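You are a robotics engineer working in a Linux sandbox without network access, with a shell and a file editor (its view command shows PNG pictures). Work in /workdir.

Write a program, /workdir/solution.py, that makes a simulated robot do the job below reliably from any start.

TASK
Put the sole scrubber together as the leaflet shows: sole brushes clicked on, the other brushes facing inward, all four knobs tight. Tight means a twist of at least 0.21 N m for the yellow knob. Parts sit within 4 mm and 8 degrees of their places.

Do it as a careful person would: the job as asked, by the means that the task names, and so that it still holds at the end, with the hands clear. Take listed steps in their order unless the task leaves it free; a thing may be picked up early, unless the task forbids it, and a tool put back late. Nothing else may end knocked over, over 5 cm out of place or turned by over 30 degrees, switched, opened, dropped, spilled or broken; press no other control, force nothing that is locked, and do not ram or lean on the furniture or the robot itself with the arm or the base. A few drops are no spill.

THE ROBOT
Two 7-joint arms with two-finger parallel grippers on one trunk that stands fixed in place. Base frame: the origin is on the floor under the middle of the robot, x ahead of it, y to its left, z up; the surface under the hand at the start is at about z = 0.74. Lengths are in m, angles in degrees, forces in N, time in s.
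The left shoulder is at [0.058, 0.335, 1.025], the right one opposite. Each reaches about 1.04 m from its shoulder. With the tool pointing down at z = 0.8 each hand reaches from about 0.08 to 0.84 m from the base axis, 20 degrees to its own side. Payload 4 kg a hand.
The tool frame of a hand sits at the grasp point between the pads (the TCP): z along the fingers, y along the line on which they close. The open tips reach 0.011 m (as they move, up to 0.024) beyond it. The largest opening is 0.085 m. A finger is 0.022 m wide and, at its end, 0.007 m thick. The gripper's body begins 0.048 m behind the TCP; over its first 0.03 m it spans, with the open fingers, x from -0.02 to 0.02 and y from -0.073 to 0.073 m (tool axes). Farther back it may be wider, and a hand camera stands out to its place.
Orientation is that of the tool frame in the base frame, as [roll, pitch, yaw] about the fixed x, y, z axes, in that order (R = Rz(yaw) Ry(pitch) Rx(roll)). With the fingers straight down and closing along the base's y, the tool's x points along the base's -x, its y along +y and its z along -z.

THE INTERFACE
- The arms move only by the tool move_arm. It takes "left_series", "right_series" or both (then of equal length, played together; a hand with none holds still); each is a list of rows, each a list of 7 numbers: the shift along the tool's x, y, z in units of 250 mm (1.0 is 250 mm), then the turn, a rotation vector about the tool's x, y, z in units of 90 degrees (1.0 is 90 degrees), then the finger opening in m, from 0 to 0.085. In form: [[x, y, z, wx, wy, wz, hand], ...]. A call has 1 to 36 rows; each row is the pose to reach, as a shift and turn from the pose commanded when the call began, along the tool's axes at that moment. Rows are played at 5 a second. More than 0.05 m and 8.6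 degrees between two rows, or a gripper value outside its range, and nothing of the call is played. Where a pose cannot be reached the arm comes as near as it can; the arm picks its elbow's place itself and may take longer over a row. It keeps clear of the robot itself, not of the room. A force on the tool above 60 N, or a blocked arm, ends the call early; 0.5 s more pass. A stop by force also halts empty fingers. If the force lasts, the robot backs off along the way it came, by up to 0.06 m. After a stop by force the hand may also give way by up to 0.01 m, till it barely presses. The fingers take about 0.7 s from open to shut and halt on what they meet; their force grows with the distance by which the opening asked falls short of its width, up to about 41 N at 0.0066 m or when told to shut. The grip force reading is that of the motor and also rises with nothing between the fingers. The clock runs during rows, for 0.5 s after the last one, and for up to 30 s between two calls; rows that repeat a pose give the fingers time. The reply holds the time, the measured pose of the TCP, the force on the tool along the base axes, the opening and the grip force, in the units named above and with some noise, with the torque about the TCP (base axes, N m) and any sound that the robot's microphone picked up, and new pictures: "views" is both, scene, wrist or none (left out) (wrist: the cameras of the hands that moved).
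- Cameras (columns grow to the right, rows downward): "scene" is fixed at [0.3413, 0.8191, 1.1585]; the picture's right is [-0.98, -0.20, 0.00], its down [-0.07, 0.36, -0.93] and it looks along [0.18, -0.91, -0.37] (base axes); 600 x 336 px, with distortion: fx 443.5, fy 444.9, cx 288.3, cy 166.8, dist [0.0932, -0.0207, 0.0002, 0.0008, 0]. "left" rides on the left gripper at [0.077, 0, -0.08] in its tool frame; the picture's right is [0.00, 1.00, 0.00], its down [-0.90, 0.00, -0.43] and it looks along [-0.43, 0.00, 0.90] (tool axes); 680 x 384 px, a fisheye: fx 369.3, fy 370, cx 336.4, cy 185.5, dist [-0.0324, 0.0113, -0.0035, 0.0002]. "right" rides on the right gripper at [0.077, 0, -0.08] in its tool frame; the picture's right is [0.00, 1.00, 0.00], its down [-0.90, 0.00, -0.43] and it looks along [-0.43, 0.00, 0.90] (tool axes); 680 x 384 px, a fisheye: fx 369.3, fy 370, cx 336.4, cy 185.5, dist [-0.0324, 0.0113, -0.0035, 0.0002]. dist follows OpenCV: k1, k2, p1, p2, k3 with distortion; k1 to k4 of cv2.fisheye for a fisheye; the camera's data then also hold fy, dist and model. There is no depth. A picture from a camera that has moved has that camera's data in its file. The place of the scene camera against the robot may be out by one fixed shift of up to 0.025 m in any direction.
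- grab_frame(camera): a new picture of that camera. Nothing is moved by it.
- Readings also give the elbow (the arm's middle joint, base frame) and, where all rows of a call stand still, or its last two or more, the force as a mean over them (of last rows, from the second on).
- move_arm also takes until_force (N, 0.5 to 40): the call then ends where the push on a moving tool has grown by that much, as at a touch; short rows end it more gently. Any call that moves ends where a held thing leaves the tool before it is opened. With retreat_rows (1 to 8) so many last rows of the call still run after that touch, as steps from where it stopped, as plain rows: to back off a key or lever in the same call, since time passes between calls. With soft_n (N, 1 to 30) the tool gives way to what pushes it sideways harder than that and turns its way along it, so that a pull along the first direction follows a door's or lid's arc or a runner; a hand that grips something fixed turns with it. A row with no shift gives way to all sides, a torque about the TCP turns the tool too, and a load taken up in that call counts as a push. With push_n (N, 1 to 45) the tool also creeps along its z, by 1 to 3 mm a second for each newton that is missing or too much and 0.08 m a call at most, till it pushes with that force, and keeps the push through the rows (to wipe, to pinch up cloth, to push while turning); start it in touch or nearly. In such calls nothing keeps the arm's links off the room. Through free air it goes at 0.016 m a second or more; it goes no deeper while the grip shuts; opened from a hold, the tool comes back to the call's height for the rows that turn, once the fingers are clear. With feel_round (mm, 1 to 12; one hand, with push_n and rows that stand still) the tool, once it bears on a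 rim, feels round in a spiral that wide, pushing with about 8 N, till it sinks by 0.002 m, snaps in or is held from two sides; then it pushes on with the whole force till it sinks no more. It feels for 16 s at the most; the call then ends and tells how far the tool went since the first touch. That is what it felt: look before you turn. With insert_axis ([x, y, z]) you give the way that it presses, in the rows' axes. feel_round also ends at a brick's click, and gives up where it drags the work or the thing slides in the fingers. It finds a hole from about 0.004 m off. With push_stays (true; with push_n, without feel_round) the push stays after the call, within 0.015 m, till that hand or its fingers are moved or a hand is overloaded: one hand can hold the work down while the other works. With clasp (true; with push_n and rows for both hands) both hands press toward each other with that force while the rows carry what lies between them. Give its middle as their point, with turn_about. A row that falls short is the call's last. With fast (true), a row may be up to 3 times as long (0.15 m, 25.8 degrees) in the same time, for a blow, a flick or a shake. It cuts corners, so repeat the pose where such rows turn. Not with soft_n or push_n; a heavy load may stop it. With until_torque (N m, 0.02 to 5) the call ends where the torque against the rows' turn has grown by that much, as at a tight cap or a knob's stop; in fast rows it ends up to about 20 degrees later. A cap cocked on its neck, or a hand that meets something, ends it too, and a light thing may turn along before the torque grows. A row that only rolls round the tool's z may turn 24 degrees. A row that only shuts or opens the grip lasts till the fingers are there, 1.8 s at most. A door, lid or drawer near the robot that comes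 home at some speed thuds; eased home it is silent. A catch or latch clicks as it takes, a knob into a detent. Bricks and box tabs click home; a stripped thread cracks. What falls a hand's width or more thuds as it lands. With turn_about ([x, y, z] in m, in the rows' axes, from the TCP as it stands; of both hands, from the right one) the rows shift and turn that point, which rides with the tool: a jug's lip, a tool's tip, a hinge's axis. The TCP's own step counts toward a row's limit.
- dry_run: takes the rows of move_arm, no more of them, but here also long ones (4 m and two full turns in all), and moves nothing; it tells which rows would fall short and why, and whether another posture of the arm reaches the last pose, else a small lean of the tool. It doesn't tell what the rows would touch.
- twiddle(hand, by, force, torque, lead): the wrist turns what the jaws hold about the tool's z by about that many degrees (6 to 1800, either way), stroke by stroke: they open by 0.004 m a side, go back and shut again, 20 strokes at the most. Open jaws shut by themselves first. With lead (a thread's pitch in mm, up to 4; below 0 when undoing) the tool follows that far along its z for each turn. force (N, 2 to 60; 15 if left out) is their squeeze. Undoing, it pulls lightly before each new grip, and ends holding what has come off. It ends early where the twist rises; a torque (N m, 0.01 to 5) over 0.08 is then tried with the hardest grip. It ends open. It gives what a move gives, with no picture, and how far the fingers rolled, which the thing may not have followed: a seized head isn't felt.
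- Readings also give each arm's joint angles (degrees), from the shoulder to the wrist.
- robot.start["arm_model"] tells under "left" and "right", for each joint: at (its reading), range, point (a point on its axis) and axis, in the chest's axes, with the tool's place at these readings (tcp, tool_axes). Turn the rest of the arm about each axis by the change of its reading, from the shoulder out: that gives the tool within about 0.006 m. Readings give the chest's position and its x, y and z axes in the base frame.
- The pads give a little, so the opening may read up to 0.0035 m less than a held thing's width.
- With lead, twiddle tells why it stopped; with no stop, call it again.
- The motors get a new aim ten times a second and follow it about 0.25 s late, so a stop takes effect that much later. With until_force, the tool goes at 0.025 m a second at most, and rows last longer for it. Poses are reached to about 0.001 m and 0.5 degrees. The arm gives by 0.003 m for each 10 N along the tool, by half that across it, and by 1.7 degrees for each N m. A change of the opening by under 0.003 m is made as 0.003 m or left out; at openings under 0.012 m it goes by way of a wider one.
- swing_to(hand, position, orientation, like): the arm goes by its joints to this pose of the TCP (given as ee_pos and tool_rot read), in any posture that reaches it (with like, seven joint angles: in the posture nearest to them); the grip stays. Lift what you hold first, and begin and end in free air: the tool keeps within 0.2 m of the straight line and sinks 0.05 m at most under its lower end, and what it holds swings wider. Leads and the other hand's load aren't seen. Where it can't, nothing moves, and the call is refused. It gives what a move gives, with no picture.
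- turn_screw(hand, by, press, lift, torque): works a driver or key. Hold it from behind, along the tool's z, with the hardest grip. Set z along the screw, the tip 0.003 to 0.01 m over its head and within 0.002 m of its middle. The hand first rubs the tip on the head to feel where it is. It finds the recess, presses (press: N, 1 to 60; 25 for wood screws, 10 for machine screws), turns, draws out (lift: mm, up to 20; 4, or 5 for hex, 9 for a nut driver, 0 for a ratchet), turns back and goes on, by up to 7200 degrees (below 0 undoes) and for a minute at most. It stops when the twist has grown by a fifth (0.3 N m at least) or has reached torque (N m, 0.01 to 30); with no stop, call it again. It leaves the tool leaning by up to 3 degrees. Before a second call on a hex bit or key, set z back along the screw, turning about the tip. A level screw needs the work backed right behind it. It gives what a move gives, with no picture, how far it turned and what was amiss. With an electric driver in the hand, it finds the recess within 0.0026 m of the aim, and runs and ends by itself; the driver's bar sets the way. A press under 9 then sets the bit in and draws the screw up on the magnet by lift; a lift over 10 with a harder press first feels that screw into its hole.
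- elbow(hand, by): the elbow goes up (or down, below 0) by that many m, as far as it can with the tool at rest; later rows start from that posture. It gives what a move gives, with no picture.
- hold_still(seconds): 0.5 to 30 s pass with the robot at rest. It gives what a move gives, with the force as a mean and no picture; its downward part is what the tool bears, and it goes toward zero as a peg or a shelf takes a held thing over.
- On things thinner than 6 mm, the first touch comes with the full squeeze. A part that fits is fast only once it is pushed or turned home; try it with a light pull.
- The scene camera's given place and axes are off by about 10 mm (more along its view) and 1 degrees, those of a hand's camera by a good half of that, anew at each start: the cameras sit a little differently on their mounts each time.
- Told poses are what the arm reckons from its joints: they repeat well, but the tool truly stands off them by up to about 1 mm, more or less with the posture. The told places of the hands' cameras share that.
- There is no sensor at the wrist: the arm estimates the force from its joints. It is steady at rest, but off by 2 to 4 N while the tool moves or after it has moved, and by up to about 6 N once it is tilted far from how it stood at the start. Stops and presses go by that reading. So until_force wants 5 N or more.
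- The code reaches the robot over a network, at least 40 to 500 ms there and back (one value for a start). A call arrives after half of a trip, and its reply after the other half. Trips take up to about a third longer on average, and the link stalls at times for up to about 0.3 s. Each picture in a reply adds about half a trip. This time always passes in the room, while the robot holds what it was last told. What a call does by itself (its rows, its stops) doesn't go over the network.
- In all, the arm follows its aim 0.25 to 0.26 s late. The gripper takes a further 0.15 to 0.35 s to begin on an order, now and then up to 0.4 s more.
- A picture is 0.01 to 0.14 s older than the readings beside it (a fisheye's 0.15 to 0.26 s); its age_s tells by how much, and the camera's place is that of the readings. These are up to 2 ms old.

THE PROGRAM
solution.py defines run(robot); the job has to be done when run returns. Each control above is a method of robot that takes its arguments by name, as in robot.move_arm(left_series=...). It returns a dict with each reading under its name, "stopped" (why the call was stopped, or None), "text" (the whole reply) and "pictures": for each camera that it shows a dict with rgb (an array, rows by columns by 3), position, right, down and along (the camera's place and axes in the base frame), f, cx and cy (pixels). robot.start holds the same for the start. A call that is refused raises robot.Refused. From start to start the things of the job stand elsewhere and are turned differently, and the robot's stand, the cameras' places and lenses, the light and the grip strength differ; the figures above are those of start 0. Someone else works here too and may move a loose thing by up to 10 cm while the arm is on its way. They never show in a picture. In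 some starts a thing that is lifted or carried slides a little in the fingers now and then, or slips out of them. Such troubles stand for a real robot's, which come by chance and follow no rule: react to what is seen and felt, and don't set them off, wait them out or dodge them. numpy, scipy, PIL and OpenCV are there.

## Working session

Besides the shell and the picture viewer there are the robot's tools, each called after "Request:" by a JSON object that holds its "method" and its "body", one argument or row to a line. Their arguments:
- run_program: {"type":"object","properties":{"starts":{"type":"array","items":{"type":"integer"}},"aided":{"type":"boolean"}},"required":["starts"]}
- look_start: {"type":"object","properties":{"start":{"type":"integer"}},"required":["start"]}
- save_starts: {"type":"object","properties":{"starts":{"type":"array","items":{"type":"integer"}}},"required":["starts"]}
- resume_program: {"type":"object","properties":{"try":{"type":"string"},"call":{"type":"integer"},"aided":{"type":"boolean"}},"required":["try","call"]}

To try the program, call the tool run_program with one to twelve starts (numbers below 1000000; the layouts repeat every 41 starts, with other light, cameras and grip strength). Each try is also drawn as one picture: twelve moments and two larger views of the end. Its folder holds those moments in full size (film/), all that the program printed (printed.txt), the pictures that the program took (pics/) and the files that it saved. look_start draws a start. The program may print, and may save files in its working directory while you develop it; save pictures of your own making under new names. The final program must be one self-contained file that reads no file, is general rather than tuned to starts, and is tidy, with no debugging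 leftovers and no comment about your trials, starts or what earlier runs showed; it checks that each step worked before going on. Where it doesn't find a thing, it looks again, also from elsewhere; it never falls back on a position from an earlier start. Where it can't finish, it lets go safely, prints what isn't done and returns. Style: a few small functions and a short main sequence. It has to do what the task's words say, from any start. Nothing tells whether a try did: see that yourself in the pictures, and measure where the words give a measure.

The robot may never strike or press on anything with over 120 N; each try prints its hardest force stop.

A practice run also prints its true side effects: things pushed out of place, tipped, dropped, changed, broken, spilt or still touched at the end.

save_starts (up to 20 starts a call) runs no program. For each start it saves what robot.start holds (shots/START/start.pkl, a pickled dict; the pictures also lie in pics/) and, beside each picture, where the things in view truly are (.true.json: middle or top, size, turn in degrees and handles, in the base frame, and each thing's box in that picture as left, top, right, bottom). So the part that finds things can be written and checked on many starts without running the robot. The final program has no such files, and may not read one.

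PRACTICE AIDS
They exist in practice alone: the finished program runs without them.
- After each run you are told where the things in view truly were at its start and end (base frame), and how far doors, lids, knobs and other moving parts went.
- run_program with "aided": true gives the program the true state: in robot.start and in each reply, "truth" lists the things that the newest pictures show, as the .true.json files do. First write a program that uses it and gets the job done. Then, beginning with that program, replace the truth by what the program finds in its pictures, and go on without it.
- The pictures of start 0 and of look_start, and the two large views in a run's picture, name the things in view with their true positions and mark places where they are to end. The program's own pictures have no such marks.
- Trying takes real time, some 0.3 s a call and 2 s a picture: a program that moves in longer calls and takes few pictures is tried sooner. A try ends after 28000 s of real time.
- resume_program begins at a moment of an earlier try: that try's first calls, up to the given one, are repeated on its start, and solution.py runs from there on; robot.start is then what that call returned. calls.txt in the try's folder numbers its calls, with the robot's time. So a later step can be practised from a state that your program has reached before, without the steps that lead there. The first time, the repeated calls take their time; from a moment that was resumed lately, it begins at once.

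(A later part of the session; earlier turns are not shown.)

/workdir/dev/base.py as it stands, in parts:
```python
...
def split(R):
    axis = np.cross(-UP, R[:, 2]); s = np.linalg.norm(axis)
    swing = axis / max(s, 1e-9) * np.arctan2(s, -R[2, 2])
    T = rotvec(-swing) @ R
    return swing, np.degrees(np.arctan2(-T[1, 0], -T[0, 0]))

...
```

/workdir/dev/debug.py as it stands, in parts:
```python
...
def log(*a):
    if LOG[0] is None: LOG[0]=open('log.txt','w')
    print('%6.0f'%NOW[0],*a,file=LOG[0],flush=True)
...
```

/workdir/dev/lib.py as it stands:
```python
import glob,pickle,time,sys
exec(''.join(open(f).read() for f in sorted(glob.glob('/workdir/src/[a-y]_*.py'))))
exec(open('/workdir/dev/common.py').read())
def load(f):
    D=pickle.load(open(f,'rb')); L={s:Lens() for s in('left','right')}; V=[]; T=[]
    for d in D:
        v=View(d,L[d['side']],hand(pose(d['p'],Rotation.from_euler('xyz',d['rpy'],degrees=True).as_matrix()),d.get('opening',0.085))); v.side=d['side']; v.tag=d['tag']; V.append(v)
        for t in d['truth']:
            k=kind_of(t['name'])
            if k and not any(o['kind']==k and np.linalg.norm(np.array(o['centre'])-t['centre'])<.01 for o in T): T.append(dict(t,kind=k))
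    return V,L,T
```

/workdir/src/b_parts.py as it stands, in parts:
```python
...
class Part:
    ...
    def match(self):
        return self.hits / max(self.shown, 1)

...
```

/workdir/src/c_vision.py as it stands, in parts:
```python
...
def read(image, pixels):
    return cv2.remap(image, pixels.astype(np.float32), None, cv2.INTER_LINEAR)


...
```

```bash
cd /workdir && python3 - <<'E'
import glob,re
for d in sorted(glob.glob('runs/0[23]*')):
    try: L=open(d+'/log.txt').read().split('\n')
    except: continue
    prev=None
    for l in L:
        m=re.match(r' *(\d+) +#(\d+) (\w+) (\w)',l)
        if not m: continue
        t=int(m[1])
        if m[3]=='swing' and prev is not None and t-prev>=9: print(d[5:],t-prev,l[:110])
        prev=t
    r=sum('REFUSED' in l for l in L)
    if r: print(d[5:],'refused',r)
E
```

```text
020_start0 10     34    #8 swing l  [0.5605, -0.0003, 1.02] [-180, -10, 75] w 0.0852 F [-4, 0, -1]  
020_start0 10     61    #17 swing r  [0.5604, -0.0004, 1.0202] [-180, -10, -75] w 0.0852 F [1, 2, 0]  
020_start0 15     76    #19 swing r  [0.3602, -0.5004, 1.1003] [-180, 0, -30] w 0.0852 F [1, 0, 1]  
020_start0 9    249    #103 swing l  [0.4784, -0.0198, 1.0215] [139, -21, -22] w 0.0859 F [-4, 1, -1]  
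020_start0 11    281    #116 swing l  [0.5595, 0.0002, 1.0201] [180, -10, 75] w 0.0852 F [-4, 0, -2]  
020_start0 10    308    #125 swing r  [0.5597, -0.0002, 1.0205] [180, -10, -75] w 0.0451 F [1, 0, 0]  
020_start0 13    321    #127 swing r  [0.3599, -0.5001, 1.1005] [180, 0, -30] w 0.0451 F [2, 1, 0]  
020_start0 14    368    #145 swing r  [0.3591, -0.4997, 1.1006] [-180, 0, -30] w 0.0451 F [1, -1, 1]  
020_start0 11    392    #151 swing r  [0.3599, -0.5002, 1.1] [180, 0, -30] w 0.0451 F [1, 1, -1]  
020_start0 11    423    #167 swing l  [0.5602, -0.0, 1.0198] [180, -10, 75] w 0.0852 F [-1, 1, 1]  
020_start0 11    450    #176 swing r  [0.5602, 0.0002, 1.0203] [180, -10, -75] w 0.0451 F [1, 0, 0]  
020_start0 14    464    #178 swing r  [0.3594, -0.5006, 1.1002] [180, 0, -30] w 0.0451 F [1, 0, 0]  
020_start0 10    487    #184 swing r  [0.3594, -0.4996, 1.1001] [-180, 0, -30] w 0.0451 F [1, 1, 0]  
020_start0 10    517    #200 swing l  [0.5599, -0.0, 1.0202] [180, -10, 75] w 0.0852 F [-2, 2, 0]  
020_start0 10    544    #209 swing r  [0.5597, 0.0001, 1.0198] [180, -10, -75] w 0.0451 F [1, 0, 1]  
020_start0 13    557    #211 swing r  [0.3596, -0.5006, 1.1001] [180, 0, -30] w 0.0451 F [1, 1, 1]  
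020_start0 15    605    #229 swing r  [0.3599, -0.5002, 1.0997] [-180, 0, -30] w 0.0451 F [2, 0, 1]  
020_start0 11    628    #235 swing r  [0.3599, -0.5004, 1.1004] [-180, 0, -30] w 0.0451 F [0, 0, 0]  
020_start0 10    659    #251 swing l  [0.56, -0.0003, 1.02] [-180, -10, 75] w 0.0852 F [-1, 1, -1]  
020_start0 10    686    #260 swing r  [0.5601, -0.0003, 1.0202] [180, -10, -75] w 0.0451 F [1, 0, 1]  
020_start0 14    700    #262 swing r  [0.3595, -0.5003, 1.0997] [180, 0, -30] w 0.0451 F [0, 1, 0]  
020_start0 10    722    #268 swing r  [0.3598, -0.5003, 1.1001] [-180, 0, -30] w 0.0451 F [-1, 0, 1]  
020_start0 11    753    #284 swing l  [0.5599, 0.0005, 1.02] [180, -10, 75] w 0.0852 F [-3, 2, 1]  
020_start0 11    780    #293 swing r  [0.5596, 0.0003, 1.0193] [180, -10, -75] w 0.0451 F [0, 1, 0]  
020_start0 13    793    #295 swing r  [0.3603, -0.5, 1.0998] [180, 0, -30] w 0.0451 F [1, 1, 1]  
020_start0 10    816    #301 swing r  [0.36, -0.5, 1.1] [-180, 0, -30] w 0.0451 F [1, 2, 1]  
020_start0 10    846    #317 swing l  [0.5597, 0.0, 1.0201] [-180, -10, 75] w 0.0852 F [-2, 0, 1]  
020_start0 10    873    #326 swing r  [0.5599, -0.0002, 1.02] [180, -10, -75] w 0.0451 F [0, 0, 1]  
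020_start0 15    888    #328 swing r  [0.3598, -0.5003, 1.1006] [180, 0, -30] w 0.0451 F [0, 1, 0]  
020_start0 11    911    #334 swing r  [0.3595, -0.5, 1.0998] [180, 0, -30] w 0.0451 F [2, 1, 0]  
020_start0 11    942    #350 swing l  [0.5604, -0.0001, 1.0199] [-180, -10, 75] w 0.0852 F [-2, 1, 0]  
020_start0 11    969    #359 swing r  [0.5602, -0.0001, 1.02] [180, -10, -75] w 0.0451 F [0, 1, 0]  
020_start0 13    982    #361 swing r  [0.3602, -0.5002, 1.1008] [180, 0, -30] w 0.0451 F [0, 1, 0]  
020_start0 10   1005    #367 swing r  [0.3604, -0.5003, 1.0997] [-180, 0, -30] w 0.0451 F [1, 1, 1]  
021_start0 10     34    #8 swing l  [0.5604, -0.0004, 1.0194] [-180, -10, 75] w 0.0852 F [-3, -1, -1]  
021_start0 10     61    #17 swing r  [0.5598, -0.0002, 1.0192] [180, -10, -75] w 0.0852 F [1, 0, 0]  
021_start0 15     76    #19 swing r  [0.36, -0.5, 1.0999] [180, 0, -30] w 0.0852 F [2, 0, -1]  
021_start0 10    165    #54 swing l  [0.5602, 0.0001, 1.02] [-180, -10, 75] w 0.0376 F [-2, 1, 1]  
021_start0 10    192    #63 swing r  [0.5598, 0.0003, 1.0195] [180, -10, -75] w 0.0852 F [1, -1, 1]  
021_start0 15    207    #65 swing r  [0.3595, -0.4999, 1.1002] [180, 0, -30] w 0.0852 F [2, 0, 1]  
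021_start0 10    230    #71 swing r  [0.3599, -0.5003, 1.1001] [-180, 0, -30] w 0.0852 F [2, 1, 0]  
021_start21 9     17    #2 swing l  [0.4701, 0.2499, 1.0599] [-180, -25, 0] w 0.0851 F [-1, -1, 2]  
021_start21 10     35    #8 swing l  [0.56, -0.0005, 1.0202] [-180, -10, 75] w 0.0851 F [0, 0, 0]  
021_start21 10     63    #17 swing r  [0.5596, -0.0006, 1.0203] [-180, -10, -75] w 0.0851 F [1, -2, -1]  
021_start21 11    206    #79 swing l  [0.5599, 0.0001, 1.02] [180, -10, 75] w 0.0376 F [1, 2, 1]  
021_start21 10    233    #88 swing r  [0.5603, 0.0005, 1.02] [-180, -10, -75] w 0.0407 F [0, -2, -2]  
021_start21 14    247    #90 swing r  [0.5632, 0.0719, 0.9542] [180, -20, 1] w 0.0407 F [0, -2, -1]  
023_start0 10     34    #8 swing l  [0.5604, -0.0003, 1.0198] [180, -10, 75] w 0.0852 F [-3, 0, -1]  
023_start0 10     61    #17 swing r  [0.5601, -0.0004, 1.0201] [180, -10, -75] w 0.0852 F [2, 0, 0]  
023_start0 15     76    #19 swing r  [0.3596, -0.5001, 1.1002] [180, 0, -30] w 0.0852 F [1, 0, 1]  
023_start0 9    238    #102 swing l  [0.4783, -0.0186, 1.0232] [139, -21, -22] w 0.0859 F [-1, 2, 0]  
023_start0 10    452    #207 swing l  [0.5596, 0.0005, 1.02] [-180, -10, 75] w 0.0072 F [-2, 1, 1]  
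023_start0 11    479    #216 swing r  [0.5606, -0.0001, 1.0199] [180, -10, -75] w 0.0295 F [0, 0, 0]  
023_start0 12    491    #218 swing r  [0.3596, -0.5, 1.0999] [180, 0, -30] w 0.0295 F [2, 0, 1]  
023_start0 14    538    #236 swing r  [0.3594, -0.5003, 1.101] [180, 0, -30] w 0.0295 F [1, 0, 0]  
023_start21 9     17    #2 swing l  [0.4701, 0.2494, 1.0605] [-180, -25, 0] w 0.0851 F [0, 0, 2]  
023_start21 10     35    #8 swing l  [0.5596, 0.0002, 1.0203] [-180, -10, 75] w 0.0851 F [-1, 0, 1]  
023_start21 10     63    #17 swing r  [0.5603, 0.0003, 1.02] [180, -10, -75] w 0.0851 F [1, -2, -1]  
023_start21 10    173    #67 swing l  [0.5602, -0.0002, 1.02] [-180, -10, 75] w 0.0372 F [2, 0, 1]  
023_start21 10    201    #76 swing r  [0.56, -0.0006, 1.0195] [180, -10, -75] w 0.0851 F [0, -2, -2]  
023_start21 9    237    #88 swing r  [0.6195, 0.1227, 0.9609] [180, -20, 90] w 0.0279 F [-1, -1, 0]  
023_start21 9    430    #179 swing r  [0.4073, -0.2596, 0.9531] [180, 0, 0] w 0.0293 F [0, -3, -2]  
024_start1 10     34    #8 swing l  [0.5601, -0.0001, 1.0198] [-180, -10, 75] w 0.0852 F [-1, 1, 0]  
024_start1 10     62    #17 swing r  [0.56, -0.0004, 1.0197] [180, -10, -75] w 0.0852 F [1, 0, 0]  
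024_start1 16     78    #19 swing r  [0.3602, -0.5002, 1.1002] [180, 0, -30] w 0.0852 F [0, 1, -1]  
024_start1 11    232    #97 swing l  [0.5599, -0.0001, 1.02] [-180, -10, 75] w 0.0852 F [0, 0, 0]  
024_start1 11    259    #106 swing r  [0.5598, -0.0002, 1.0202] [180, -10, -75] w 0.0852 F [0, 1, -1]  
024_start1 12    271    #108 swing r  [0.3596, -0.5002, 1.1005] [180, 0, -30] w 0.0852 F [1, 0, 0]  
024_start1 17    321    #126 swing r  [0.3595, -0.4998, 1.0999] [180, 0, -30] w 0.0852 F [0, 0, -1]  
024_start1 10    548    #235 swing r  [0.3598, -0.5003, 1.0998] [180, 0, -30] w 0.0292 F [0, 0, 0]  
024_start1 14    835    #379 swing l  [0.3794, 0.0814, 0.9519] [-180, 0, 57] w 0.0428 F [-1, -1, 1]  
024_start10 10     18    #2 swing l  [0.4703, 0.2498, 1.0603] [180, -25, 0] w 0.0852 F [0, -1, -1]  
024_start10 10     36    #8 swing l  [0.5602, -0.0, 1.0204] [180, -10, 75] w 0.0852 F [1, -1, -1]  
024_start10 11     65    #17 swing r  [0.5604, -0.0001, 1.0197] [180, -10, -75] w 0.0852 F [0, -1, -1]  
024_start10 15     80    #19 swing r  [0.3604, -0.5002, 1.1003] [-180, 0, -30] w 0.0852 F [1, 1, 0]  
024_start10 11    170    #44 swing l  [0.5602, -0.0001, 1.0197] [-180, -10, 75] w 0.0849 F [0, -1, -1]  
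024_start10 11    198    #53 swing r  [0.56, -0.0001, 1.0197] [180, -10, -75] w 0.0852 F [0, 1, 0]  
024_start10 14    212    #55 swing r  [0.3598, -0.5001, 1.0998] [180, 0, -30] w 0.0852 F [0, 0, -1]  
024_start10 10    309    #80 swing l  [0.5601, 0.0006, 1.02] [180, -10, 75] w 0.0852 F [1, -2, -2]  
024_start10 11    338    #89 swing r  [0.5603, -0.0001, 1.0199] [180, -10, -75] w 0.0852 F [-1, 0, -1]  
024_start10 13    351    #91 swing r  [0.3605, -0.5004, 1.0996] [180, 0, -30] w 0.0852 F [1, 1, 0]  
024_start10 11    487    #136 swing l  [0.5597, 0.0001, 1.0198] [180, -10, 75] w 0.0852 F [0, -2, -1]  
024_start10 11    515    #145 swing r  [0.5608, -0.0003, 1.0202] [-180, -10, -75] w 0.0849 F [-1, 1, 0]  
024_start10 14    529    #147 swing r  [0.3595, -0.5003, 1.1003] [-180, 0, -30] w 0.0849 F [0, 1, 0]  
024_start11 9     17    #2 swing l  [0.4703, 0.2495, 1.0599] [-180, -25, 0] w 0.0851 F [1, 0, -1]  
024_start11 11     36    #8 swing l  [0.5595, 0.0006, 1.0196] [-180, -10, 75] w 0.0851 F [1, -2, 1]  
024_start11 11     65    #17 swing r  [0.5597, -0.0003, 1.0196] [180, -10, -75] w 0.0851 F [0, -2, 1]  
024_start11 10    298    #116 swing l  [0.5602, 0.0001, 1.0199] [-180, -10, 75] w 0.0851 F [0, -1, -1]  
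024_start11 11    328    #125 swing r  [0.5603, -0.0004, 1.0196] [-180, -10, -75] w 0.0851 F [0, -2, -1]  
024_start11 11    389    #146 swing l  [0.56, -0.0003, 1.02] [-180, -10, 75] w 0.0851 F [0, 1, 1]  
024_start11 10    418    #155 swing r  [0.56, -0.0, 1.0198] [180, -10, -75] w 0.0851 F [0, 0, 1]  
024_start13 9     17    #2 swing l  [0.4699, 0.2499, 1.0598] [-180, -25, 0] w 0.0851 F [1, 0, 0]  
024_start13 10     35    #8 swing l  [0.5602, -0.0002, 1.0205] [-180, -10, 75] w 0.0851 F [0, 0, 2]  
024_start13 10     62    #17 swing r  [0.5604, -0.0002, 1.0197] [180, -10, -75] w 0.0851 F [-1, 0, 0]  
024_start13 17     79    #19 swing r  [0.3602, -0.5, 1.0999] [180, 0, -30] w 0.0851 F [0, -1, 1]  
024_start13 10    170    #60 swing l  [0.5601, 0.0001, 1.0202] [180, -10, 75] w 0.0851 F [0, 0, 0]  
024_start13 10    197    #69 swing r  [0.5603, 0.0, 1.0201] [180, -10, -75] w 0.0851 F [0, -1, 0]  
024_start13 13    210    #71 swing r  [0.3601, -0.5002, 1.1005] [180, 0, -30] w 0.0851 F [0, -1, 0]  
024_start13 9    258    #88 swing l  [0.6273, -0.0386, 0.9566] [-180, 0, -177] w 0.0279 F [0, 2, 0]  
024_start13 11    282    #99 swing l  [0.7388, 0.088, 0.9551] [-180, -10, 14] w 0.0376 F [0, 1, 1]  
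024_start13 12    771    #348 swing r  [0.4276, -0.3192, 0.9523] [180, 0, 110] w 0.0409 F [-1, 0, 0]  
024_start14 9     17    #2 swing l  [0.4699, 0.25, 1.06] [-180, -25, 0] w 0.0852 F [1, 0, 0]  
024_start14 10     35    #8 swing l  [0.56, -0.0003, 1.0199] [-180, -10, 75] w 0.0852 F [1, -2, 0]  
024_start14 10     63    #17 swing r  [0.5597, 0.0, 1.0195] [180, -10, -75] w 0.0852 F [0, 0, 0]  
024_start14 16     79    #19 swing r  [0.3601, -0.5, 1.1004] [180, 0, -30] w 0.0852 F [0, 0, 1]  
024_start14 9    125    #35 swing r  [0.5599, -0.0999, 0.9591] [-180, 0, -90] w 0.0283 F [1, 0, 1]  
024_start14 10    397    #149 swing l  [0.5601, 0.0003, 1.0203] [180, -10, 75] w 0.0847 F [2, -1, 0]  
024_start14 10    425    #158 swing r  [0.56, -0.0004, 1.0198] [180, -10, -75] w 0.0847 F [-1, 0, 2]  
024_start14 14    439    #160 swing r  [0.3597, -0.5, 1.1004] [180, 0, -30] w 0.0847 F [0, 0, 1]  
024_start14 10    943    #412 swing l  [0.5675, 0.2367, 0.9522] [-180, 0, 61] w 0.0427 F [-2, 0, -1]  
024_start14 10   1028    #450 swing l  [0.5605, 0.0, 1.0212] [180, -10, 75] w 0.0847 F [-1, 0, 0]  
024_start14 10   1056    #459 swing r  [0.5599, 0.0005, 1.0199] [-180, -10, -75] w 0.0852 F [0, 0, 1]  
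024_start14 11   1106    #478 swing l  [0.5602, -0.0, 1.0197] [-180, -10, 75] w 0.0847 F [0, -2, 0]  
024_start14 11   1134    #487 swing r  [0.5603, 0.0003, 1.0198] [180, -10, -75] w 0.0847 F [0, 0, 2]  
024_start24 10     18    #2 swing l  [0.4696, 0.25, 1.0603] [-180, -25, 0] w 0.0853 F [2, -1, 1]  
024_start24 11     37    #8 swing l  [0.5605, 0.0001, 1.0203] [180, -10, 75] w 0.0853 F [1, 0, -2]  
024_start24 11     67    #17 swing r  [0.5602, 0.0002, 1.0196] [180, -10, -75] w 0.0853 F [1, 1, 0]  
024_start24 16     83    #19 swing r  [0.3603, -0.5005, 1.1004] [180, 0, -30] w 0.0853 F [2, 0, 0]  
024_start24 9    173    #56 swing l  [0.5685, -0.0535, 0.9587] [180, -10, -175] w 0.0279 F [0, 1, -2]  
024_start24 11    199    #67 swing l  [0.6397, 0.1466, 0.9542] [-180, -10, -1] w 0.0377 F [1, -1, -1]  
024_start24 11    429    #160 swing l  [0.5604, -0.0, 1.0197] [-180, -10, 75] w 0.0853 F [0, 1, 0]  
024_start24 11    458    #169 swing r  [0.5598, 0.0003, 1.0201] [180, -10, -75] w 0.0853 F [2, 1, 0]  
024_start24 11    735    #290 swing l  [0.5601, -0.0004, 1.0204] [-180, -10, 75] w 0.0853 F [1, -1, -1]  
024_start24 11    764    #299 swing r  [0.56, -0.0003, 1.0201] [180, -10, -75] w 0.0853 F [2, 0, -1]  
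024_start24 13    777    #301 swing r  [0.3596, -0.5002, 1.1002] [180, 0, -30] w 0.0853 F [1, 0, 1]  
024_start24 11   1018    #388 swing r  [0.4296, 0.2352, 0.9516] [180, 0, 95] w 0.0425 F [1, 0, 0]  
024_start29 9     17    #2 swing l  [0.4699, 0.2494, 1.0605] [-180, -25, 0] w 0.0853 F [2, 0, 1]  
024_start29 11     35    #8 swing l  [0.5602, -0.0001, 1.0202] [-180, -10, 75] w 0.0853 F [-2, 1, 0]  
024_start29 11     62    #17 swing r  [0.56, -0.0002, 1.0196] [180, -10, -75] w 0.0853 F [1, -1, 1]  
024_start29 15     77    #19 swing r  [0.3599, -0.4999, 1.0998] [180, 0, -30] w 0.0853 F [1, -1, 1]  
024_start29 9    102    #26 swing r  [0.613, -0.0364, 0.9533] [-180, 0, 91] w 0.0297 F [1, 1, 1]  
024_start29 9   1134    #593 swing r  [0.7753, -0.2197, 0.9531] [-180, -10, 27] w 0.0429 F [0, 0, 1]  
024_start3 9     17    #2 swing l  [0.47, 0.2497, 1.0599] [-180, -25, 0] w 0.0853 F [-1, 1, -2]  
024_start3 11     36    #8 swing l  [0.5606, 0.0004, 1.0204] [180, -10, 75] w 0.0853 F [2, 0, -2]  
024_start3 10     63    #17 swing r  [0.5596, -0.0003, 1.0203] [180, -10, -75] w 0.0853 F [0, 1, -1]  
024_start3 17     80    #19 swing r  [0.3603, -0.5001, 1.1004] [180, 0, -30] w 0.0853 F [0, 1, -1]  
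024_start3 9    188    #68 swing l  [0.36, 0.5005, 1.0997] [180, 0, 30] w 0.0376 F [0, 1, -1]  
024_start3 9    229    #85 swing r  [0.3603, -0.5, 1.1003] [180, 0, -30] w 0.0404 F [0, 0, 0]  
024_start3 9    453    #198 swing r  [0.6678, -0.1148, 0.9744] [180, 0, -90] w 0.0208 F [-1, -1, -1]  
024_start3 10    478    #208 swing r  [0.6849, -0.2013, 0.9548] [-180, -10, 60] w 0.0296 F [-2, 0, 0]  
024_start3 10    680    #310 swing r  [0.4404, 0.1736, 0.9523] [180, 0, 94] w 0.0428 F [1, -1, 0]  
024_start3 9    734    #338 swing r  [0.4601, 0.0001, 0.9581] [180, 0, 90] w 0.0284 F [1, -2, 0]  
024_start5 10     33    #8 swing l  [0.5598, 0.0003, 1.0203] [-180, -10, 75] w 0.0853 F [1, 1, -1]  
024_start5 10     61    #17 swing r  [0.5603, 0.0002, 1.0203] [-180, -10, -75] w 0.0853 F [2, 0, 0]  
024_start5 11    249    #98 swing l  [0.5601, 0.0004, 1.0195] [180, -10, 75] w 0.0853 F [1, 1, 2]  
024_start5 11    277    #107 swing r  [0.56, 0.0002, 1.0201] [-180, -10, -75] w 0.0853 F [2, -1, -1]  
024_start5 15    292    #109 swing r  [0.3601, -0.5001, 1.1001] [-180, 0, -30] w 0.0853 F [3, 1, -2]  
024_start5 11    313    #116 swing l  [0.5598, 0.0001, 1.0205] [180, -10, 75] w 0.0853 F [1, 1, 0]  
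< truncated lines 149-176 >
... 
027_start16 15     79    #19 swing r  [0.3599, -0.5003, 1.1006] [180, 0, -30] w 0.0853 F [2, 1, 0]  
027_start16 11    330    #144 swing l  [0.5599, -0.0001, 1.02] [180, -10, 75] w 0.0853 F [0, 0, 0]  
027_start16 10    357    #153 swing r  [0.5599, 0.0, 1.02] [-180, -10, -75] w 0.0853 F [1, -1, -1]  
027_start2 9     17    #2 swing l  [0.4698, 0.2497, 1.0604] [-180, -25, 0] w 0.0852 F [0, -1, 3]  
027_start2 10     36    #8 swing l  [0.5598, 0.0, 1.0206] [-180, -10, 75] w 0.0852 F [2, -1, 1]  
027_start2 10     65    #17 swing r  [0.5597, 0.0002, 1.0197] [180, -10, -75] w 0.0852 F [1, -1, -1]  
027_start2 17     82    #19 swing r  [0.36, -0.4997, 1.1004] [180, 0, -30] w 0.0852 F [-2, 0, -2]  
027_start2 11    328    #144 swing l  [0.5599, -0.0001, 1.0207] [-180, -10, 75] w 0.0852 F [0, 0, -1]  
027_start2 11    357    #153 swing r  [0.5599, 0.0004, 1.0199] [-180, -10, -75] w 0.0852 F [0, 1, 0]  
027_start8 9     17    #2 swing l  [0.4697, 0.2502, 1.0602] [-180, -25, 0] w 0.085 F [0, -1, 1]  
027_start8 11     36    #8 swing l  [0.5603, -0.0003, 1.02] [-180, -10, 75] w 0.085 F [0, 0, 1]  
027_start8 11     65    #17 swing r  [0.5601, 0.0002, 1.0199] [-180, -10, -75] w 0.085 F [-1, 2, 0]  
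027_start8 10    298    #132 swing l  [0.5602, -0.0, 1.0203] [180, -10, 75] w 0.085 F [0, 0, 1]  
027_start8 11    327    #141 swing r  [0.5597, 0.0002, 1.0206] [-180, -10, -75] w 0.085 F [1, 1, 0]  
028_start23 10     18    #2 swing l  [0.4699, 0.2493, 1.0603] [-180, -25, 0] w 0.0851 F [-1, 0, 0]  
028_start23 11     38    #8 swing l  [0.5599, -0.0, 1.0203] [-180, -10, 75] w 0.0851 F [-1, 0, 0]  
028_start23 12     68    #17 swing r  [0.5603, 0.0001, 1.0195] [180, -10, -75] w 0.0851 F [1, -1, 2]  
028_start23 18     86    #19 swing r  [0.3599, -0.4994, 1.1003] [180, 0, -30] w 0.0851 F [1, 0, 2]  
028_start23 11    530    #224 swing l  [0.56, -0.0001, 1.0198] [-180, -10, 75] w 0.0851 F [0, 1, -1]  
028_start23 11    559    #233 swing r  [0.5604, -0.0002, 1.0198] [180, -10, -75] w 0.0851 F [1, -1, 0]  
028_start23 34    638    #253 swing r  [0.3601, -0.4999, 1.1005] [-180, 0, -30] w 0.0851 F [1, 0, 1]  
028_start23 10    662    #259 swing r  [0.3603, -0.5002, 1.1001] [-180, 0, -30] w 0.0851 F [1, 0, 1]  
028_start23 11    716    #281 swing l  [0.5602, -0.0001, 1.0203] [-180, -10, 75] w 0.0851 F [0, 0, 0]  
028_start23 11    745    #290 swing r  [0.5602, 0.0004, 1.0207] [180, -10, -75] w 0.0851 F [0, 0, 0]  
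028_start23 33    823    #310 swing r  [0.3601, -0.4999, 1.1007] [-180, 0, -30] w 0.0851 F [1, 1, 1]  
028_start23 10    848    #316 swing r  [0.3601, -0.5, 1.1002] [180, 0, -30] w 0.0851 F [0, 1, 1]  
028_start23 11   1318    #501 swing l  [0.5602, 0.0003, 1.0203] [-180, -10, 75] w 0.0851 F [0, -1, -1]  
028_start23 11   1348    #510 swing r  [0.5603, -0.0, 1.0204] [-180, -10, -75] w 0.0851 F [0, 0, 1]  
028_start23 10   1600    #588 swing l  [0.5605, -0.0, 1.0203] [-180, -10, 75] w 0.0851 F [-1, -1, -1]  
028_start23 10   1630    #597 swing r  [0.5605, -0.0004, 1.0195] [-180, -10, -75] w 0.0851 F [0, -1, 1]  
028_start23 10   1872    #672 swing l  [0.5605, -0.0003, 1.0199] [-180, -10, 75] w 0.0851 F [-1, 0, -1]  
028_start23 11   1902    #681 swing r  [0.5604, 0.0005, 1.0207] [-180, -10, -75] w 0.0851 F [0, -1, 1]  
028_start7 9     17    #2 swing l  [0.4704, 0.25, 1.0602] [-180, -25, 0] w 0.0853 F [1, -1, 1]  
028_start7 12     38    #8 swing l  [0.5601, -0.0007, 1.0197] [-180, -10, 75] w 0.0853 F [0, 0, 0]  
028_start7 11     68    #17 swing r  [0.56, 0.0001, 1.0207] [180, -10, -75] w 0.0853 F [1, 0, 0]  
028_start7 19     87    #19 swing r  [0.3602, -0.4996, 1.1001] [180, 0, -30] w 0.0853 F [0, 0, 0]  
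028_start7 11    387    #168 swing l  [0.5602, -0.0003, 1.0198] [-180, -10, 75] w 0.0853 F [3, -1, 1]  
028_start7 12    418    #177 swing r  [0.5598, 0.0003, 1.02] [180, -10, -75] w 0.0853 F [-1, 0, -1]  
028_start7 27    492    #197 swing r  [0.3597, -0.5, 1.1004] [-180, 0, -30] w 0.0853 F [0, -1, 0]  
028_start7 11    842    #337 swing l  [0.5608, 0.0001, 1.0198] [180, -10, 75] w 0.0853 F [2, -1, -1]  
028_start7 11    873    #346 swing r  [0.5603, -0.0003, 1.02] [180, -10, -75] w 0.0853 F [-1, -1, -1]  
028_start7 11   1109    #420 swing l  [0.5603, -0.0002, 1.0206] [-180, -10, 75] w 0.0853 F [2, -1, -1]  
028_start7 11   1140    #429 swing r  [0.5604, 0.0001, 1.0199] [180, -10, -75] w 0.0853 F [0, 0, 0]  
028_start7 11   1370    #505 swing l  [0.5606, -0.0005, 1.0204] [180, -10, 75] w 0.0853 F [1, 0, 2]  
028_start7 11   1401    #514 swing r  [0.5602, -0.0003, 1.0199] [180, -10, -75] w 0.0853 F [0, 0, 0]  
028_start7 11   1626    #586 swing l  [0.5604, -0.0002, 1.0205] [180, -10, 75] w 0.0853 F [0, -1, 0]  
028_start7 11   1657    #595 swing r  [0.5604, 0.0004, 1.0202] [180, -10, -75] w 0.085 F [-2, -2, 0]  
029_start23 10     18    #2 swing l  [0.4698, 0.2499, 1.06] [180, -25, 0] w 0.0851 F [0, -1, 1]  
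029_start23 11     38    #8 swing l  [0.5603, -0.0001, 1.0194] [-180, -10, 75] w 0.0851 F [-1, 0, 0]  
029_start23 11     68    #17 swing r  [0.5601, -0.0001, 1.02] [-180, -10, -75] w 0.0851 F [1, -1, 1]  
029_start23 20     88    #19 swing r  [0.3596, -0.4999, 1.1] [180, 0, -30] w 0.0851 F [1, 0, 1]  
029_start23 11    320    #118 swing l  [0.5606, -0.0002, 1.0197] [180, -10, 75] w 0.0851 F [0, 1, -1]  
029_start23 11    350    #127 swing r  [0.5603, -0.0002, 1.0203] [-180, -10, -75] w 0.0848 F [1, 0, 1]  
029_start23 34    428    #147 swing r  [0.3592, -0.4998, 1.0998] [180, 0, -30] w 0.0848 F [0, 0, 0]  
029_start5 10     33    #8 swing l  [0.5597, 0.0001, 1.02] [180, -10, 75] w 0.0853 F [1, 1, -2]  
029_start5 11     62    #17 swing r  [0.5601, 0.0002, 1.0196] [180, -10, -75] w 0.0853 F [3, -1, 1]  
029_start7 9     17    #2 swing l  [0.4704, 0.25, 1.0602] [-180, -25, 0] w 0.0853 F [1, -1, 1]  
029_start7 12     38    #8 swing l  [0.5597, -0.0003, 1.0201] [-180, -10, 75] w 0.0853 F [1, -1, 0]  
029_start7 11     68    #17 swing r  [0.5602, -0.0005, 1.0203] [180, -10, -75] w 0.0853 F [0, 0, 0]  
029_start7 20     88    #19 swing r  [0.3599, -0.5, 1.0997] [180, 0, -30] w 0.0853 F [0, 1, 0]  
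029_start7 9    117    #26 swing r  [0.6044, -0.0761, 0.9532] [-180, 0, 90] w 0.0295 F [-1, -1, 0]  
030_start15 9     17    #2 swing l  [0.4701, 0.2495, 1.0604] [-180, -25, 0] w 0.0851 F [1, -1, 0]  
030_start15 10     35    #8 swing l  [0.5601, -0.0005, 1.02] [-180, -10, 75] w 0.0851 F [0, 0, 0]  
030_start15 11     63    #17 swing r  [0.5601, -0.0, 1.0199] [-180, -10, -75] w 0.0851 F [0, -1, -2]  
030_start15 18     81    #19 swing r  [0.3604, -0.5001, 1.0996] [180, 0, -30] w 0.0851 F [-2, -2, -1]  
030_start15 9    107    #26 swing r  [0.6104, -0.0631, 0.9534] [-180, 0, 79] w 0.03 F [0, -3, 0]  
030_start15 10    576    #300 swing l  [0.5602, -0.0002, 1.0202] [-180, -10, 75] w 0.0851 F [0, 0, 1]  
030_start15 10    603    #309 swing r  [0.5604, -0.0003, 1.0195] [180, -10, -75] w 0.0851 F [0, -3, -1]  
030_start15 10    734    #362 swing l  [0.5604, 0.0003, 1.0204] [-180, -10, 75] w 0.0851 F [0, 1, 0]  
030_start15 10    761    #371 swing r  [0.5599, -0.0003, 1.0202] [180, -10, -75] w 0.0851 F [3, -3, -1]  
030_start15 10    892    #424 swing l  [0.5601, 0.0004, 1.0197] [180, -10, 75] w 0.0851 F [-1, 1, -1]  
030_start15 11    920    #433 swing r  [0.5603, 0.0002, 1.0201] [180, -10, -75] w 0.0851 F [1, -2, 0]  
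030_start15 10   1051    #486 swing l  [0.5603, 0.0003, 1.0203] [180, -10, 75] w 0.0851 F [0, 0, 1]  
030_start15 10   1078    #495 swing r  [0.5596, -0.0001, 1.0204] [180, -10, -75] w 0.0851 F [0, -2, 1]  
030_start15 10   1208    #548 swing l  [0.5602, 0.0, 1.0199] [-180, -10, 75] w 0.0851 F [-1, 0, -1]  
030_start15 11   1236    #557 swing r  [0.5602, 0.0001, 1.02] [180, -10, -75] w 0.0851 F [0, -3, -1]  
030_start23 10     18    #2 swing l  [0.4699, 0.2493, 1.0603] [-180, -25, 0] w 0.0851 F [-1, 0, 0]  
030_start23 11     38    #8 swing l  [0.5597, -0.0001, 1.0206] [-180, -10, 75] w 0.0851 F [0, 1, -1]  
030_start23 12     68    #17 swing r  [0.5601, 0.0001, 1.0201] [180, -10, -75] w 0.0851 F [1, -1, 1]  
030_start23 18     86    #19 swing r  [0.3596, -0.4998, 1.1004] [180, 0, -30] w 0.0851 F [1, 1, 1]  
030_start23 11    502    #214 swing l  [0.5603, 0.0, 1.0205] [-180, -10, 75] w 0.0851 F [0, 0, 0]  
030_start23 11    532    #223 swing r  [0.5601, -0.0, 1.0197] [180, -10, -75] w 0.0851 F [1, 0, 1]  
030_start23 11    693    #279 swing l  [0.5603, -0.0004, 1.0204] [180, -10, 75] w 0.0851 F [0, 1, -2]  
030_start23 11    723    #288 swing r  [0.56, 0.0003, 1.0196] [180, -10, -75] w 0.0851 F [1, 0, 0]  
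030_start23 11   1143    #460 swing l  [0.5601, 0.0008, 1.0202] [-180, -10, 75] w 0.0851 F [0, 0, -1]  
030_start23 11   1174    #469 swing r  [0.5598, 0.0003, 1.0204] [180, -10, -75] w 0.0851 F [0, -2, 2]  
030_start23 11   1326    #522 swing l  [0.5603, -0.0001, 1.0198] [-180, -10, 75] w 0.0851 F [1, 1, -1]  
030_start23 11   1356    #531 swing r  [0.5601, 0.0002, 1.0199] [180, -10, -75] w 0.0851 F [0, -1, 1]  
030_start23 11   1509    #584 swing l  [0.5599, -0.0002, 1.0207] [180, -10, 75] w 0.0851 F [-1, 2, 0]  
030_start23 11   1539    #593 swing r  [0.56, 0.0006, 1.0206] [180, -10, -75] w 0.0851 F [1, -1, 2]  
030_start4 10     18    #2 swing l  [0.4702, 0.2502, 1.0601] [180, -25, 0] w 0.0852 F [0, -2, 1]  
030_start4 12     38    #8 swing l  [0.5599, -0.0, 1.0196] [180, -10, 75] w 0.0852 F [1, 1, 1]  
030_start4 11     68    #17 swing r  [0.5596, 0.0005, 1.0201] [180, -10, -75] w 0.0852 F [1, 0, -2]  
030_start4 19     87    #19 swing r  [0.3597, -0.5004, 1.0999] [-180, 0, -30] w 0.0852 F [0, 0, -1]  
030_start4 9    115    #26 swing r  [0.622, -0.0212, 0.953] [180, 0, 90] w 0.03 F [0, 0, -1]  
030_start4 11    263    #106 swing l  [0.5607, -0.0001, 1.0202] [-180, -10, 75] w 0.0852 F [2, 1, 1]  
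030_start4 12    294    #115 swing r  [0.5599, 0.0001, 1.0201] [-180, -10, -75] w 0.0848 F [0, -1, 0]  
030_start4 33    373    #135 swing r  [0.3594, -0.4997, 1.1002] [-180, 0, -30] w 0.0848 F [1, 0, -1]  
030_start4 10    545    #205 swing l  [0.3593, 0.5003, 1.1004] [180, 0, 30] w 0.0504 F [2, -2, 2]  
030_start4 12    562    #209 swing l  [0.3597, 0.5001, 1.0999] [-180, 0, 30] w 0.0504 F [2, 0, 1]  
030_start4 10    576    #213 swing l  [0.3595, 0.4999, 1.0999] [180, 0, 30] w 0.0504 F [1, -1, 1]  
030_start4 11    592    #217 swing l  [0.3599, 0.4999, 1.0994] [-180, 0, 30] w 0.0504 F [1, 0, 2]  
030_start4 11    607    #221 swing l  [0.3597, 0.5003, 1.1] [180, 0, 30] w 0.0504 F [1, -1, 1]  
030_start4 11    623    #225 swing l  [0.3594, 0.5005, 1.1003] [-180, 0, 30] w 0.0504 F [2, -1, 1]  
030_start6 10     18    #2 swing l  [0.4702, 0.2503, 1.0603] [-180, -25, 0] w 0.0852 F [2, -2, -2]  
030_start6 11     36    #8 swing l  [0.56, -0.0002, 1.0199] [-180, -10, 75] w 0.0852 F [2, -1, -1]  
030_start6 10     64    #17 swing r  [0.5601, 0.0002, 1.0199] [180, -10, -75] w 0.0852 F [-1, 0, 1]  
030_start6 11    186    #83 swing l  [0.56, -0.0001, 1.0197] [-180, -10, 75] w 0.0852 F [-1, -3, -2]  
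030_start6 11    214    #92 swing r  [0.5599, -0.0002, 1.02] [-180, -10, -75] w 0.0852 F [0, 0, 0]  
030_start6 9    326    #128 swing l  [0.5954, -0.0005, 1.0274] [-135, 20, 180] w 0.036 F [2, 1, 0]  
030_start6 12    558    #222 swing l  [0.3598, 0.4998, 1.1004] [180, 0, 30] w 0.0504 F [1, -2, -2]  
030_start6 12    574    #226 swing l  [0.3603, 0.5008, 1.1003] [-180, 0, 30] w 0.0504 F [1, -2, -1]  
030_start6 12    591    #230 swing l  [0.3602, 0.5004, 1.1008] [180, 0, 30] w 0.0504 F [1, -1, -2]  
030_start6 12    607    #234 swing l  [0.3598, 0.5002, 1.1001] [180, 0, 30] w 0.0504 F [2, -1, 1]  
030_start6 12    624    #238 swing l  [0.3599, 0.5001, 1.1002] [180, 0, 30] w 0.0504 F [2, -2, -1]  
030_start6 12    640    #242 swing l  [0.3595, 0.5003, 1.1004] [-180, 0, 30] w 0.0504 F [2, 0, -3]  
031_start15 9     17    #2 swing l  [0.4706, 0.2497, 1.0597] [-180, -25, 0] w 0.0851 F [1, -1, 0]  
031_start15 10     35    #8 swing l  [0.5598, -0.0003, 1.0202] [180, -10, 75] w 0.0851 F [0, 0, 0]  
031_start15 11     63    #17 swing r  [0.5596, -0.0, 1.0202] [180, -10, -75] w 0.0851 F [0, -1, -1]  
031_start15 19     82    #19 swing r  [0.3599, -0.5003, 1.1002] [180, 0, -30] w 0.0851 F [0, -1, 0]  
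031_start15 9    108    #26 swing r  [0.611, -0.0634, 0.9528] [-180, 0, 80] w 0.03 F [0, -1, -2]  
031_start23 10     18    #2 swing l  [0.4704, 0.2492, 1.0605] [-180, -25, 0] w 0.0851 F [-1, 0, 0]  
031_start23 11     38    #8 swing l  [0.5604, 0.0001, 1.0204] [-180, -10, 75] w 0.0851 F [-1, 1, -1]  
031_start23 11     68    #17 swing r  [0.5602, 0.0001, 1.0197] [180, -10, -75] w 0.0851 F [1, -2, 1]  
031_start23 17     85    #19 swing r  [0.3595, -0.4998, 1.1006] [-180, 0, -30] w 0.0851 F [1, 2, 0]  
031_start23 17    354    #149 swing l  [0.6091, 0.27, 0.9678] [136, -15, -54] w 0.0424 F [0, 0, 3]  
031_start23 refused 16
031_start4 10     18    #2 swing l  [0.4697, 0.2502, 1.0598] [-180, -25, 0] w 0.0852 F [0, -1, 0]  
031_start4 11     38    #8 swing l  [0.5597, 0.0001, 1.0202] [-180, -10, 75] w 0.0852 F [0, 0, 1]  
031_start4 11     68    #17 swing r  [0.5596, 0.0001, 1.0204] [180, -10, -75] w 0.0852 F [1, 0, -2]  
031_start4 18     86    #19 swing r  [0.36, -0.4998, 1.1003] [-180, 0, -30] w 0.0852 F [0, -1, -1]  
031_start4 9    115    #26 swing r  [0.622, -0.0217, 0.9527] [-180, 0, 90] w 0.03 F [-1, 0, 1]  
031_start4 11    191    #62 swing l  [0.5604, -0.0001, 1.0201] [180, -10, 75] w 0.0852 F [0, 1, 1]  
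031_start4 12    222    #71 swing r  [0.5601, 0.0004, 1.0196] [180, -10, -75] w 0.0852 F [0, 0, -1]  
031_start4 33    301    #91 swing r  [0.3596, -0.5, 1.1002] [-180, 0, -30] w 0.0852 F [0, 0, -2]  
031_start4 9    807    #332 swing r  [0.6186, 0.0496, 0.9622] [-180, 0, -179] w 0.05 F [1, -1, -2]  
031_start6 10     18    #2 swing l  [0.4702, 0.2503, 1.0603] [-180, -25, 0] w 0.0852 F [2, -2, -2]  
031_start6 10     36    #8 swing l  [0.5596, -0.0004, 1.0199] [180, -10, 75] w 0.0852 F [1, -3, 0]  
031_start6 10     64    #17 swing r  [0.56, 0.0002, 1.0203] [-180, -10, -75] w 0.0852 F [-1, -1, 0]  
031_start6 11    147    #57 swing l  [0.5605, -0.0002, 1.0201] [180, -10, 75] w 0.0852 F [0, -1, -2]  
031_start6 11    175    #66 swing r  [0.5601, -0.0, 1.0202] [180, -10, -75] w 0.0852 F [1, -1, 0]  
031_start6 9    362    #152 swing r  [0.4923, 0.163, 0.9543] [-180, -20, 1] w 0.0408 F [-1, -1, 0]  
031_start6 11    529    #241 swing l  [0.5602, 0.0, 1.0204] [-180, -10, 75] w 0.0848 F [1, -3, -2]  
031_start6 11    557    #250 swing r  [0.5599, -0.0002, 1.0203] [-180, -10, -75] w 0.0852 F [-1, 0, -1]  
031_start6 11    836    #345 swing l  [0.5602, 0.0, 1.0202] [180, -10, 75] w 0.0848 F [2, 1, 0]  
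031_start6 11    864    #354 swing r  [0.56, 0.0003, 1.0201] [180, -10, -75] w 0.0852 F [0, -1, -1]  
031_start6 10    976    #390 swing l  [0.5604, -0.0003, 1.02] [-180, -10, 75] w 0.0848 F [1, -1, -1]  
031_start6 10   1004    #399 swing r  [0.5598, -0.0004, 1.0203] [-180, -10, -75] w 0.0852 F [0, -1, 0]  
034_start23 refused 7
```

```bash
cd /workdir && python3 - <<'E'
import glob,re
seen=set()
for d in sorted(glob.glob('runs/0[23]*')):
    try: L=open(d+'/log.txt').read().split('\n')
    except: continue
    for i,l in enumerate(L):
        if 'TROUBLE' in l and 'slipped' in l:
            prev=[p for p in L[max(0,i-3):i] if '#' in p and 'look' not in p]
            print(d[5:],l.split('TROUBLE')[1][:26],'|',re.sub(r' +',' ',prev[-1])[:75] if prev else '')
E
```

```text
030_start4  the black sole brush slip |  232 #95 move_ l [0.7613, 0.1451, 0.8864] [180, -10, -1] w 0.0156 F [2, -1,
030_start6  the black sole brush slip |  158 #73 move_ l [0.7173, 0.1479, 0.8743] [180, 0, 8] w 0.0156 F [0, -1, -1
031_start4  the cream sole brush slip |  161 #52 move_ l [0.735, 0.2659, 0.9587] [-180, 0, -3] w 0.0164 F [0, 0, 3]
031_start6  the sleeve slipped out of |  498 #231 swing r [0.6632, -0.1202, 0.9778] [180, 0, -77] w 0.0085 F [-2, -
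```

```bash
cd /workdir && grep -n "look . pic" runs/031_start6/log.txt | awk '$2>=498 && $2<=640' | awk '{printf "%s:%s ",$2,$NF}'; echo; python3 dev/pic.py 031_start6 61 62 65 66 -r
```

```text
510:pic56 513:pic57 518:pic58 529:pic59 538:pic60 541:pic61 546:pic62 557:pic63 568:pic64 573:pic65 576:pic66 579:pic67 587:pic68 592:pic69 595:pic70 598:pic71 631:pic72 634:pic73 
```

```bash
cd /workdir && python3 dev/pic.py 031_start6 62 63 68 71 -r; ls -d runs/0[01]* | wc -l; grep -l "left the tool\|slipped" runs/*/log.txt runs/*/printed.txt 2>/dev/null | tr '\n' ' '
```

```text
25
runs/023_start0/log.txt runs/024_start1/log.txt runs/024_start11/log.txt runs/024_start14/log.txt runs/024_start24/log.txt runs/030_start4/log.txt runs/030_start6/log.txt runs/031_start4/log.txt runs/031_start6/log.txt runs/023_start0/printed.txt runs/024_start1/printed.txt runs/024_start11/printed.txt runs/024_start14/printed.txt runs/024_start24/printed.txt runs/030_start4/printed.txt runs/030_start6/printed.txt runs/031_start4/printed.txt runs/031_start6/printed.txt 
```

View /workdir/dev/a.png

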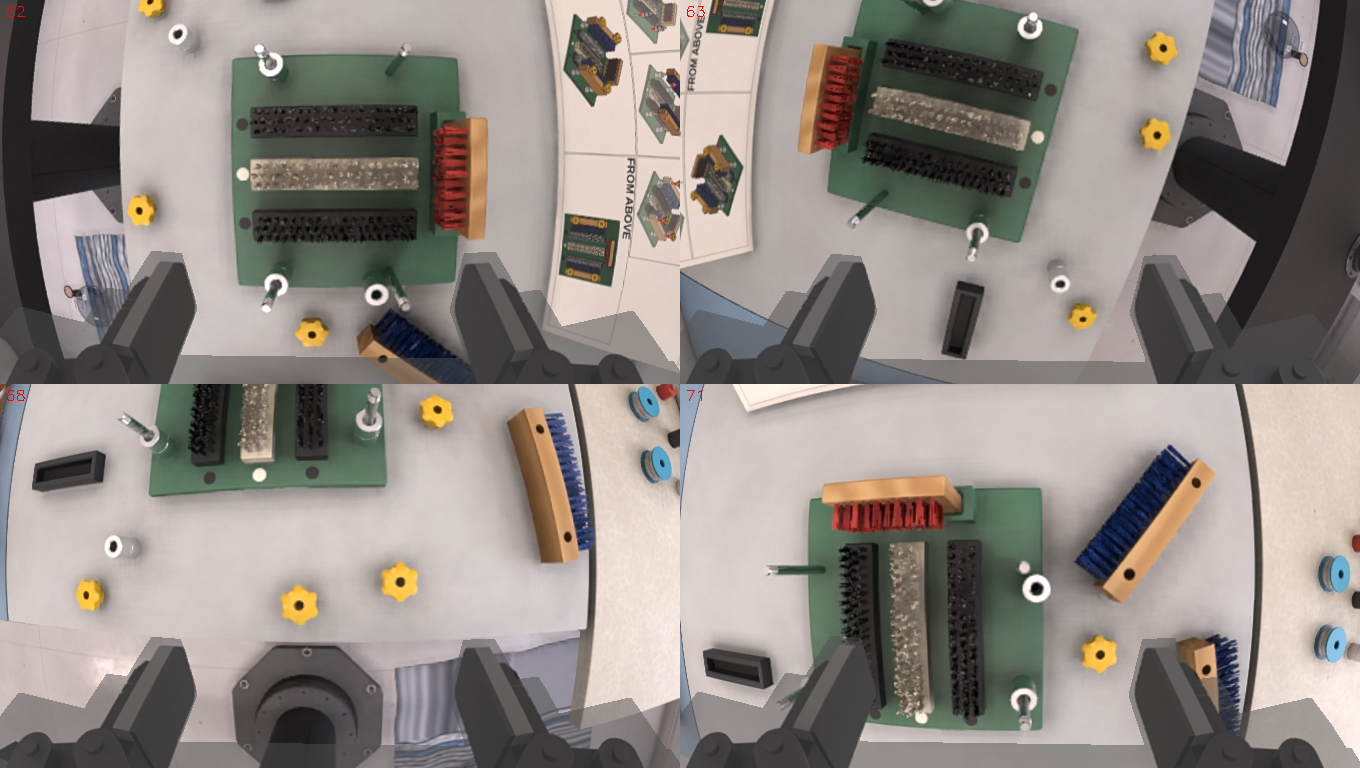

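```bash
cd /workdir && for f in runs/023_start0 runs/024_start1 runs/024_start11 runs/024_start14 runs/024_start24; do echo $f; grep -B2 -m2 "left the tool\|slipped" $f/log.txt | grep -v "look\|CHECK" | sed 's/  */ /g' | cut -c1-150; done
```

```text
runs/023_start0
 425 #199 move_ l [0.4259, 0.2951, 0.9752] [180, 0, 0] w 0.0208 F [-2, 2, -1] 
 425 mount sleeve
 429 #200 swing l [0.6047, 0.1039, 0.9765] [-180, 0, -88] w 0.0072 F [-3, 0, 2] stopped (left hand): the held thing left the tool; the commanded pose 
 429 TROUBLE the swing of the left arm was stopped: stopped (left hand): the held thing left the tool; the commanded pose is now the measured one
runs/024_start1
 202 #84 move_ l {'until_force': 6} [0.6581, 0.198, 0.7661] [180, 0, 1] w 0.0376 F [0, 0, 0] 
 203 #85 move_ l [0.6582, 0.1981, 0.7664] [180, 0, 1] w 0.028 F [-1, 1, 0] 
 205 #86 move_ l [0.6588, 0.1986, 0.8844] [180, 0, 1] w 0.0164 F [-1, 0, -1] stopped in row 6 (left hand): the held thing left the tool; the commanded
 205 TROUBLE the left arm was stopped: stopped in row 6 (left hand): the held thing left the tool; the commanded pose is now the measured one
runs/024_start11
 358 #134 move_ l {'until_force': 6} [0.7144, 0.151, 0.766] [180, 0, -6] w 0.0384 F [0, -1, 2] 
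 359 #135 move_ l [0.7142, 0.1512, 0.7662] [180, 0, -6] w 0.0281 F [-3, -2, 3] 
 360 #136 move_ l [0.7141, 0.1509, 0.8623] [180, 0, -6] w 0.0156 F [0, -1, 1] stopped in row 5 (left hand): the held thing left the tool; the commande
 360 TROUBLE the left arm was stopped: stopped in row 5 (left hand): the held thing left the tool; the commanded pose is now the measured one
runs/024_start14
 364 #134 swing l [0.7373, 0.3202, 0.9576] [180, -10, 0] w 0.0281 F [0, -1, -2] 
 365 #135 move_ l [0.7379, 0.3206, 0.8849] [-180, -10, 0] w 0.0281 F [1, -2, -1] 
 367 #136 move_ l [0.7374, 0.3194, 0.8076] [180, -10, 0] w 0.0156 F [1, -2, 0] stopped in row 4 (left hand): the held thing left the tool; the command
 367 TROUBLE the left arm was stopped: stopped in row 4 (left hand): the held thing left the tool; the commanded pose is now the measured one
runs/024_start24
 396 #147 move_ r {'until_force': 6} [0.6279, -0.3434, 0.7843] [-180, 0, 0] w 0.0303 F [1, 0, 0] 
 398 #148 move_ r [0.6279, -0.3434, 0.7845] [-180, 0, 0] w 0.0201 F [2, 1, 1] 
 399 #149 move_ r [0.6273, -0.3431, 0.8791] [-180, 0, 0] w 0.0088 F [0, 1, 0] stopped in row 5 (right hand): the held thing left the tool; the command
 399 TROUBLE the right arm was stopped: stopped in row 5 (right hand): the held thing left the tool; the commanded pose is now the measured one
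```

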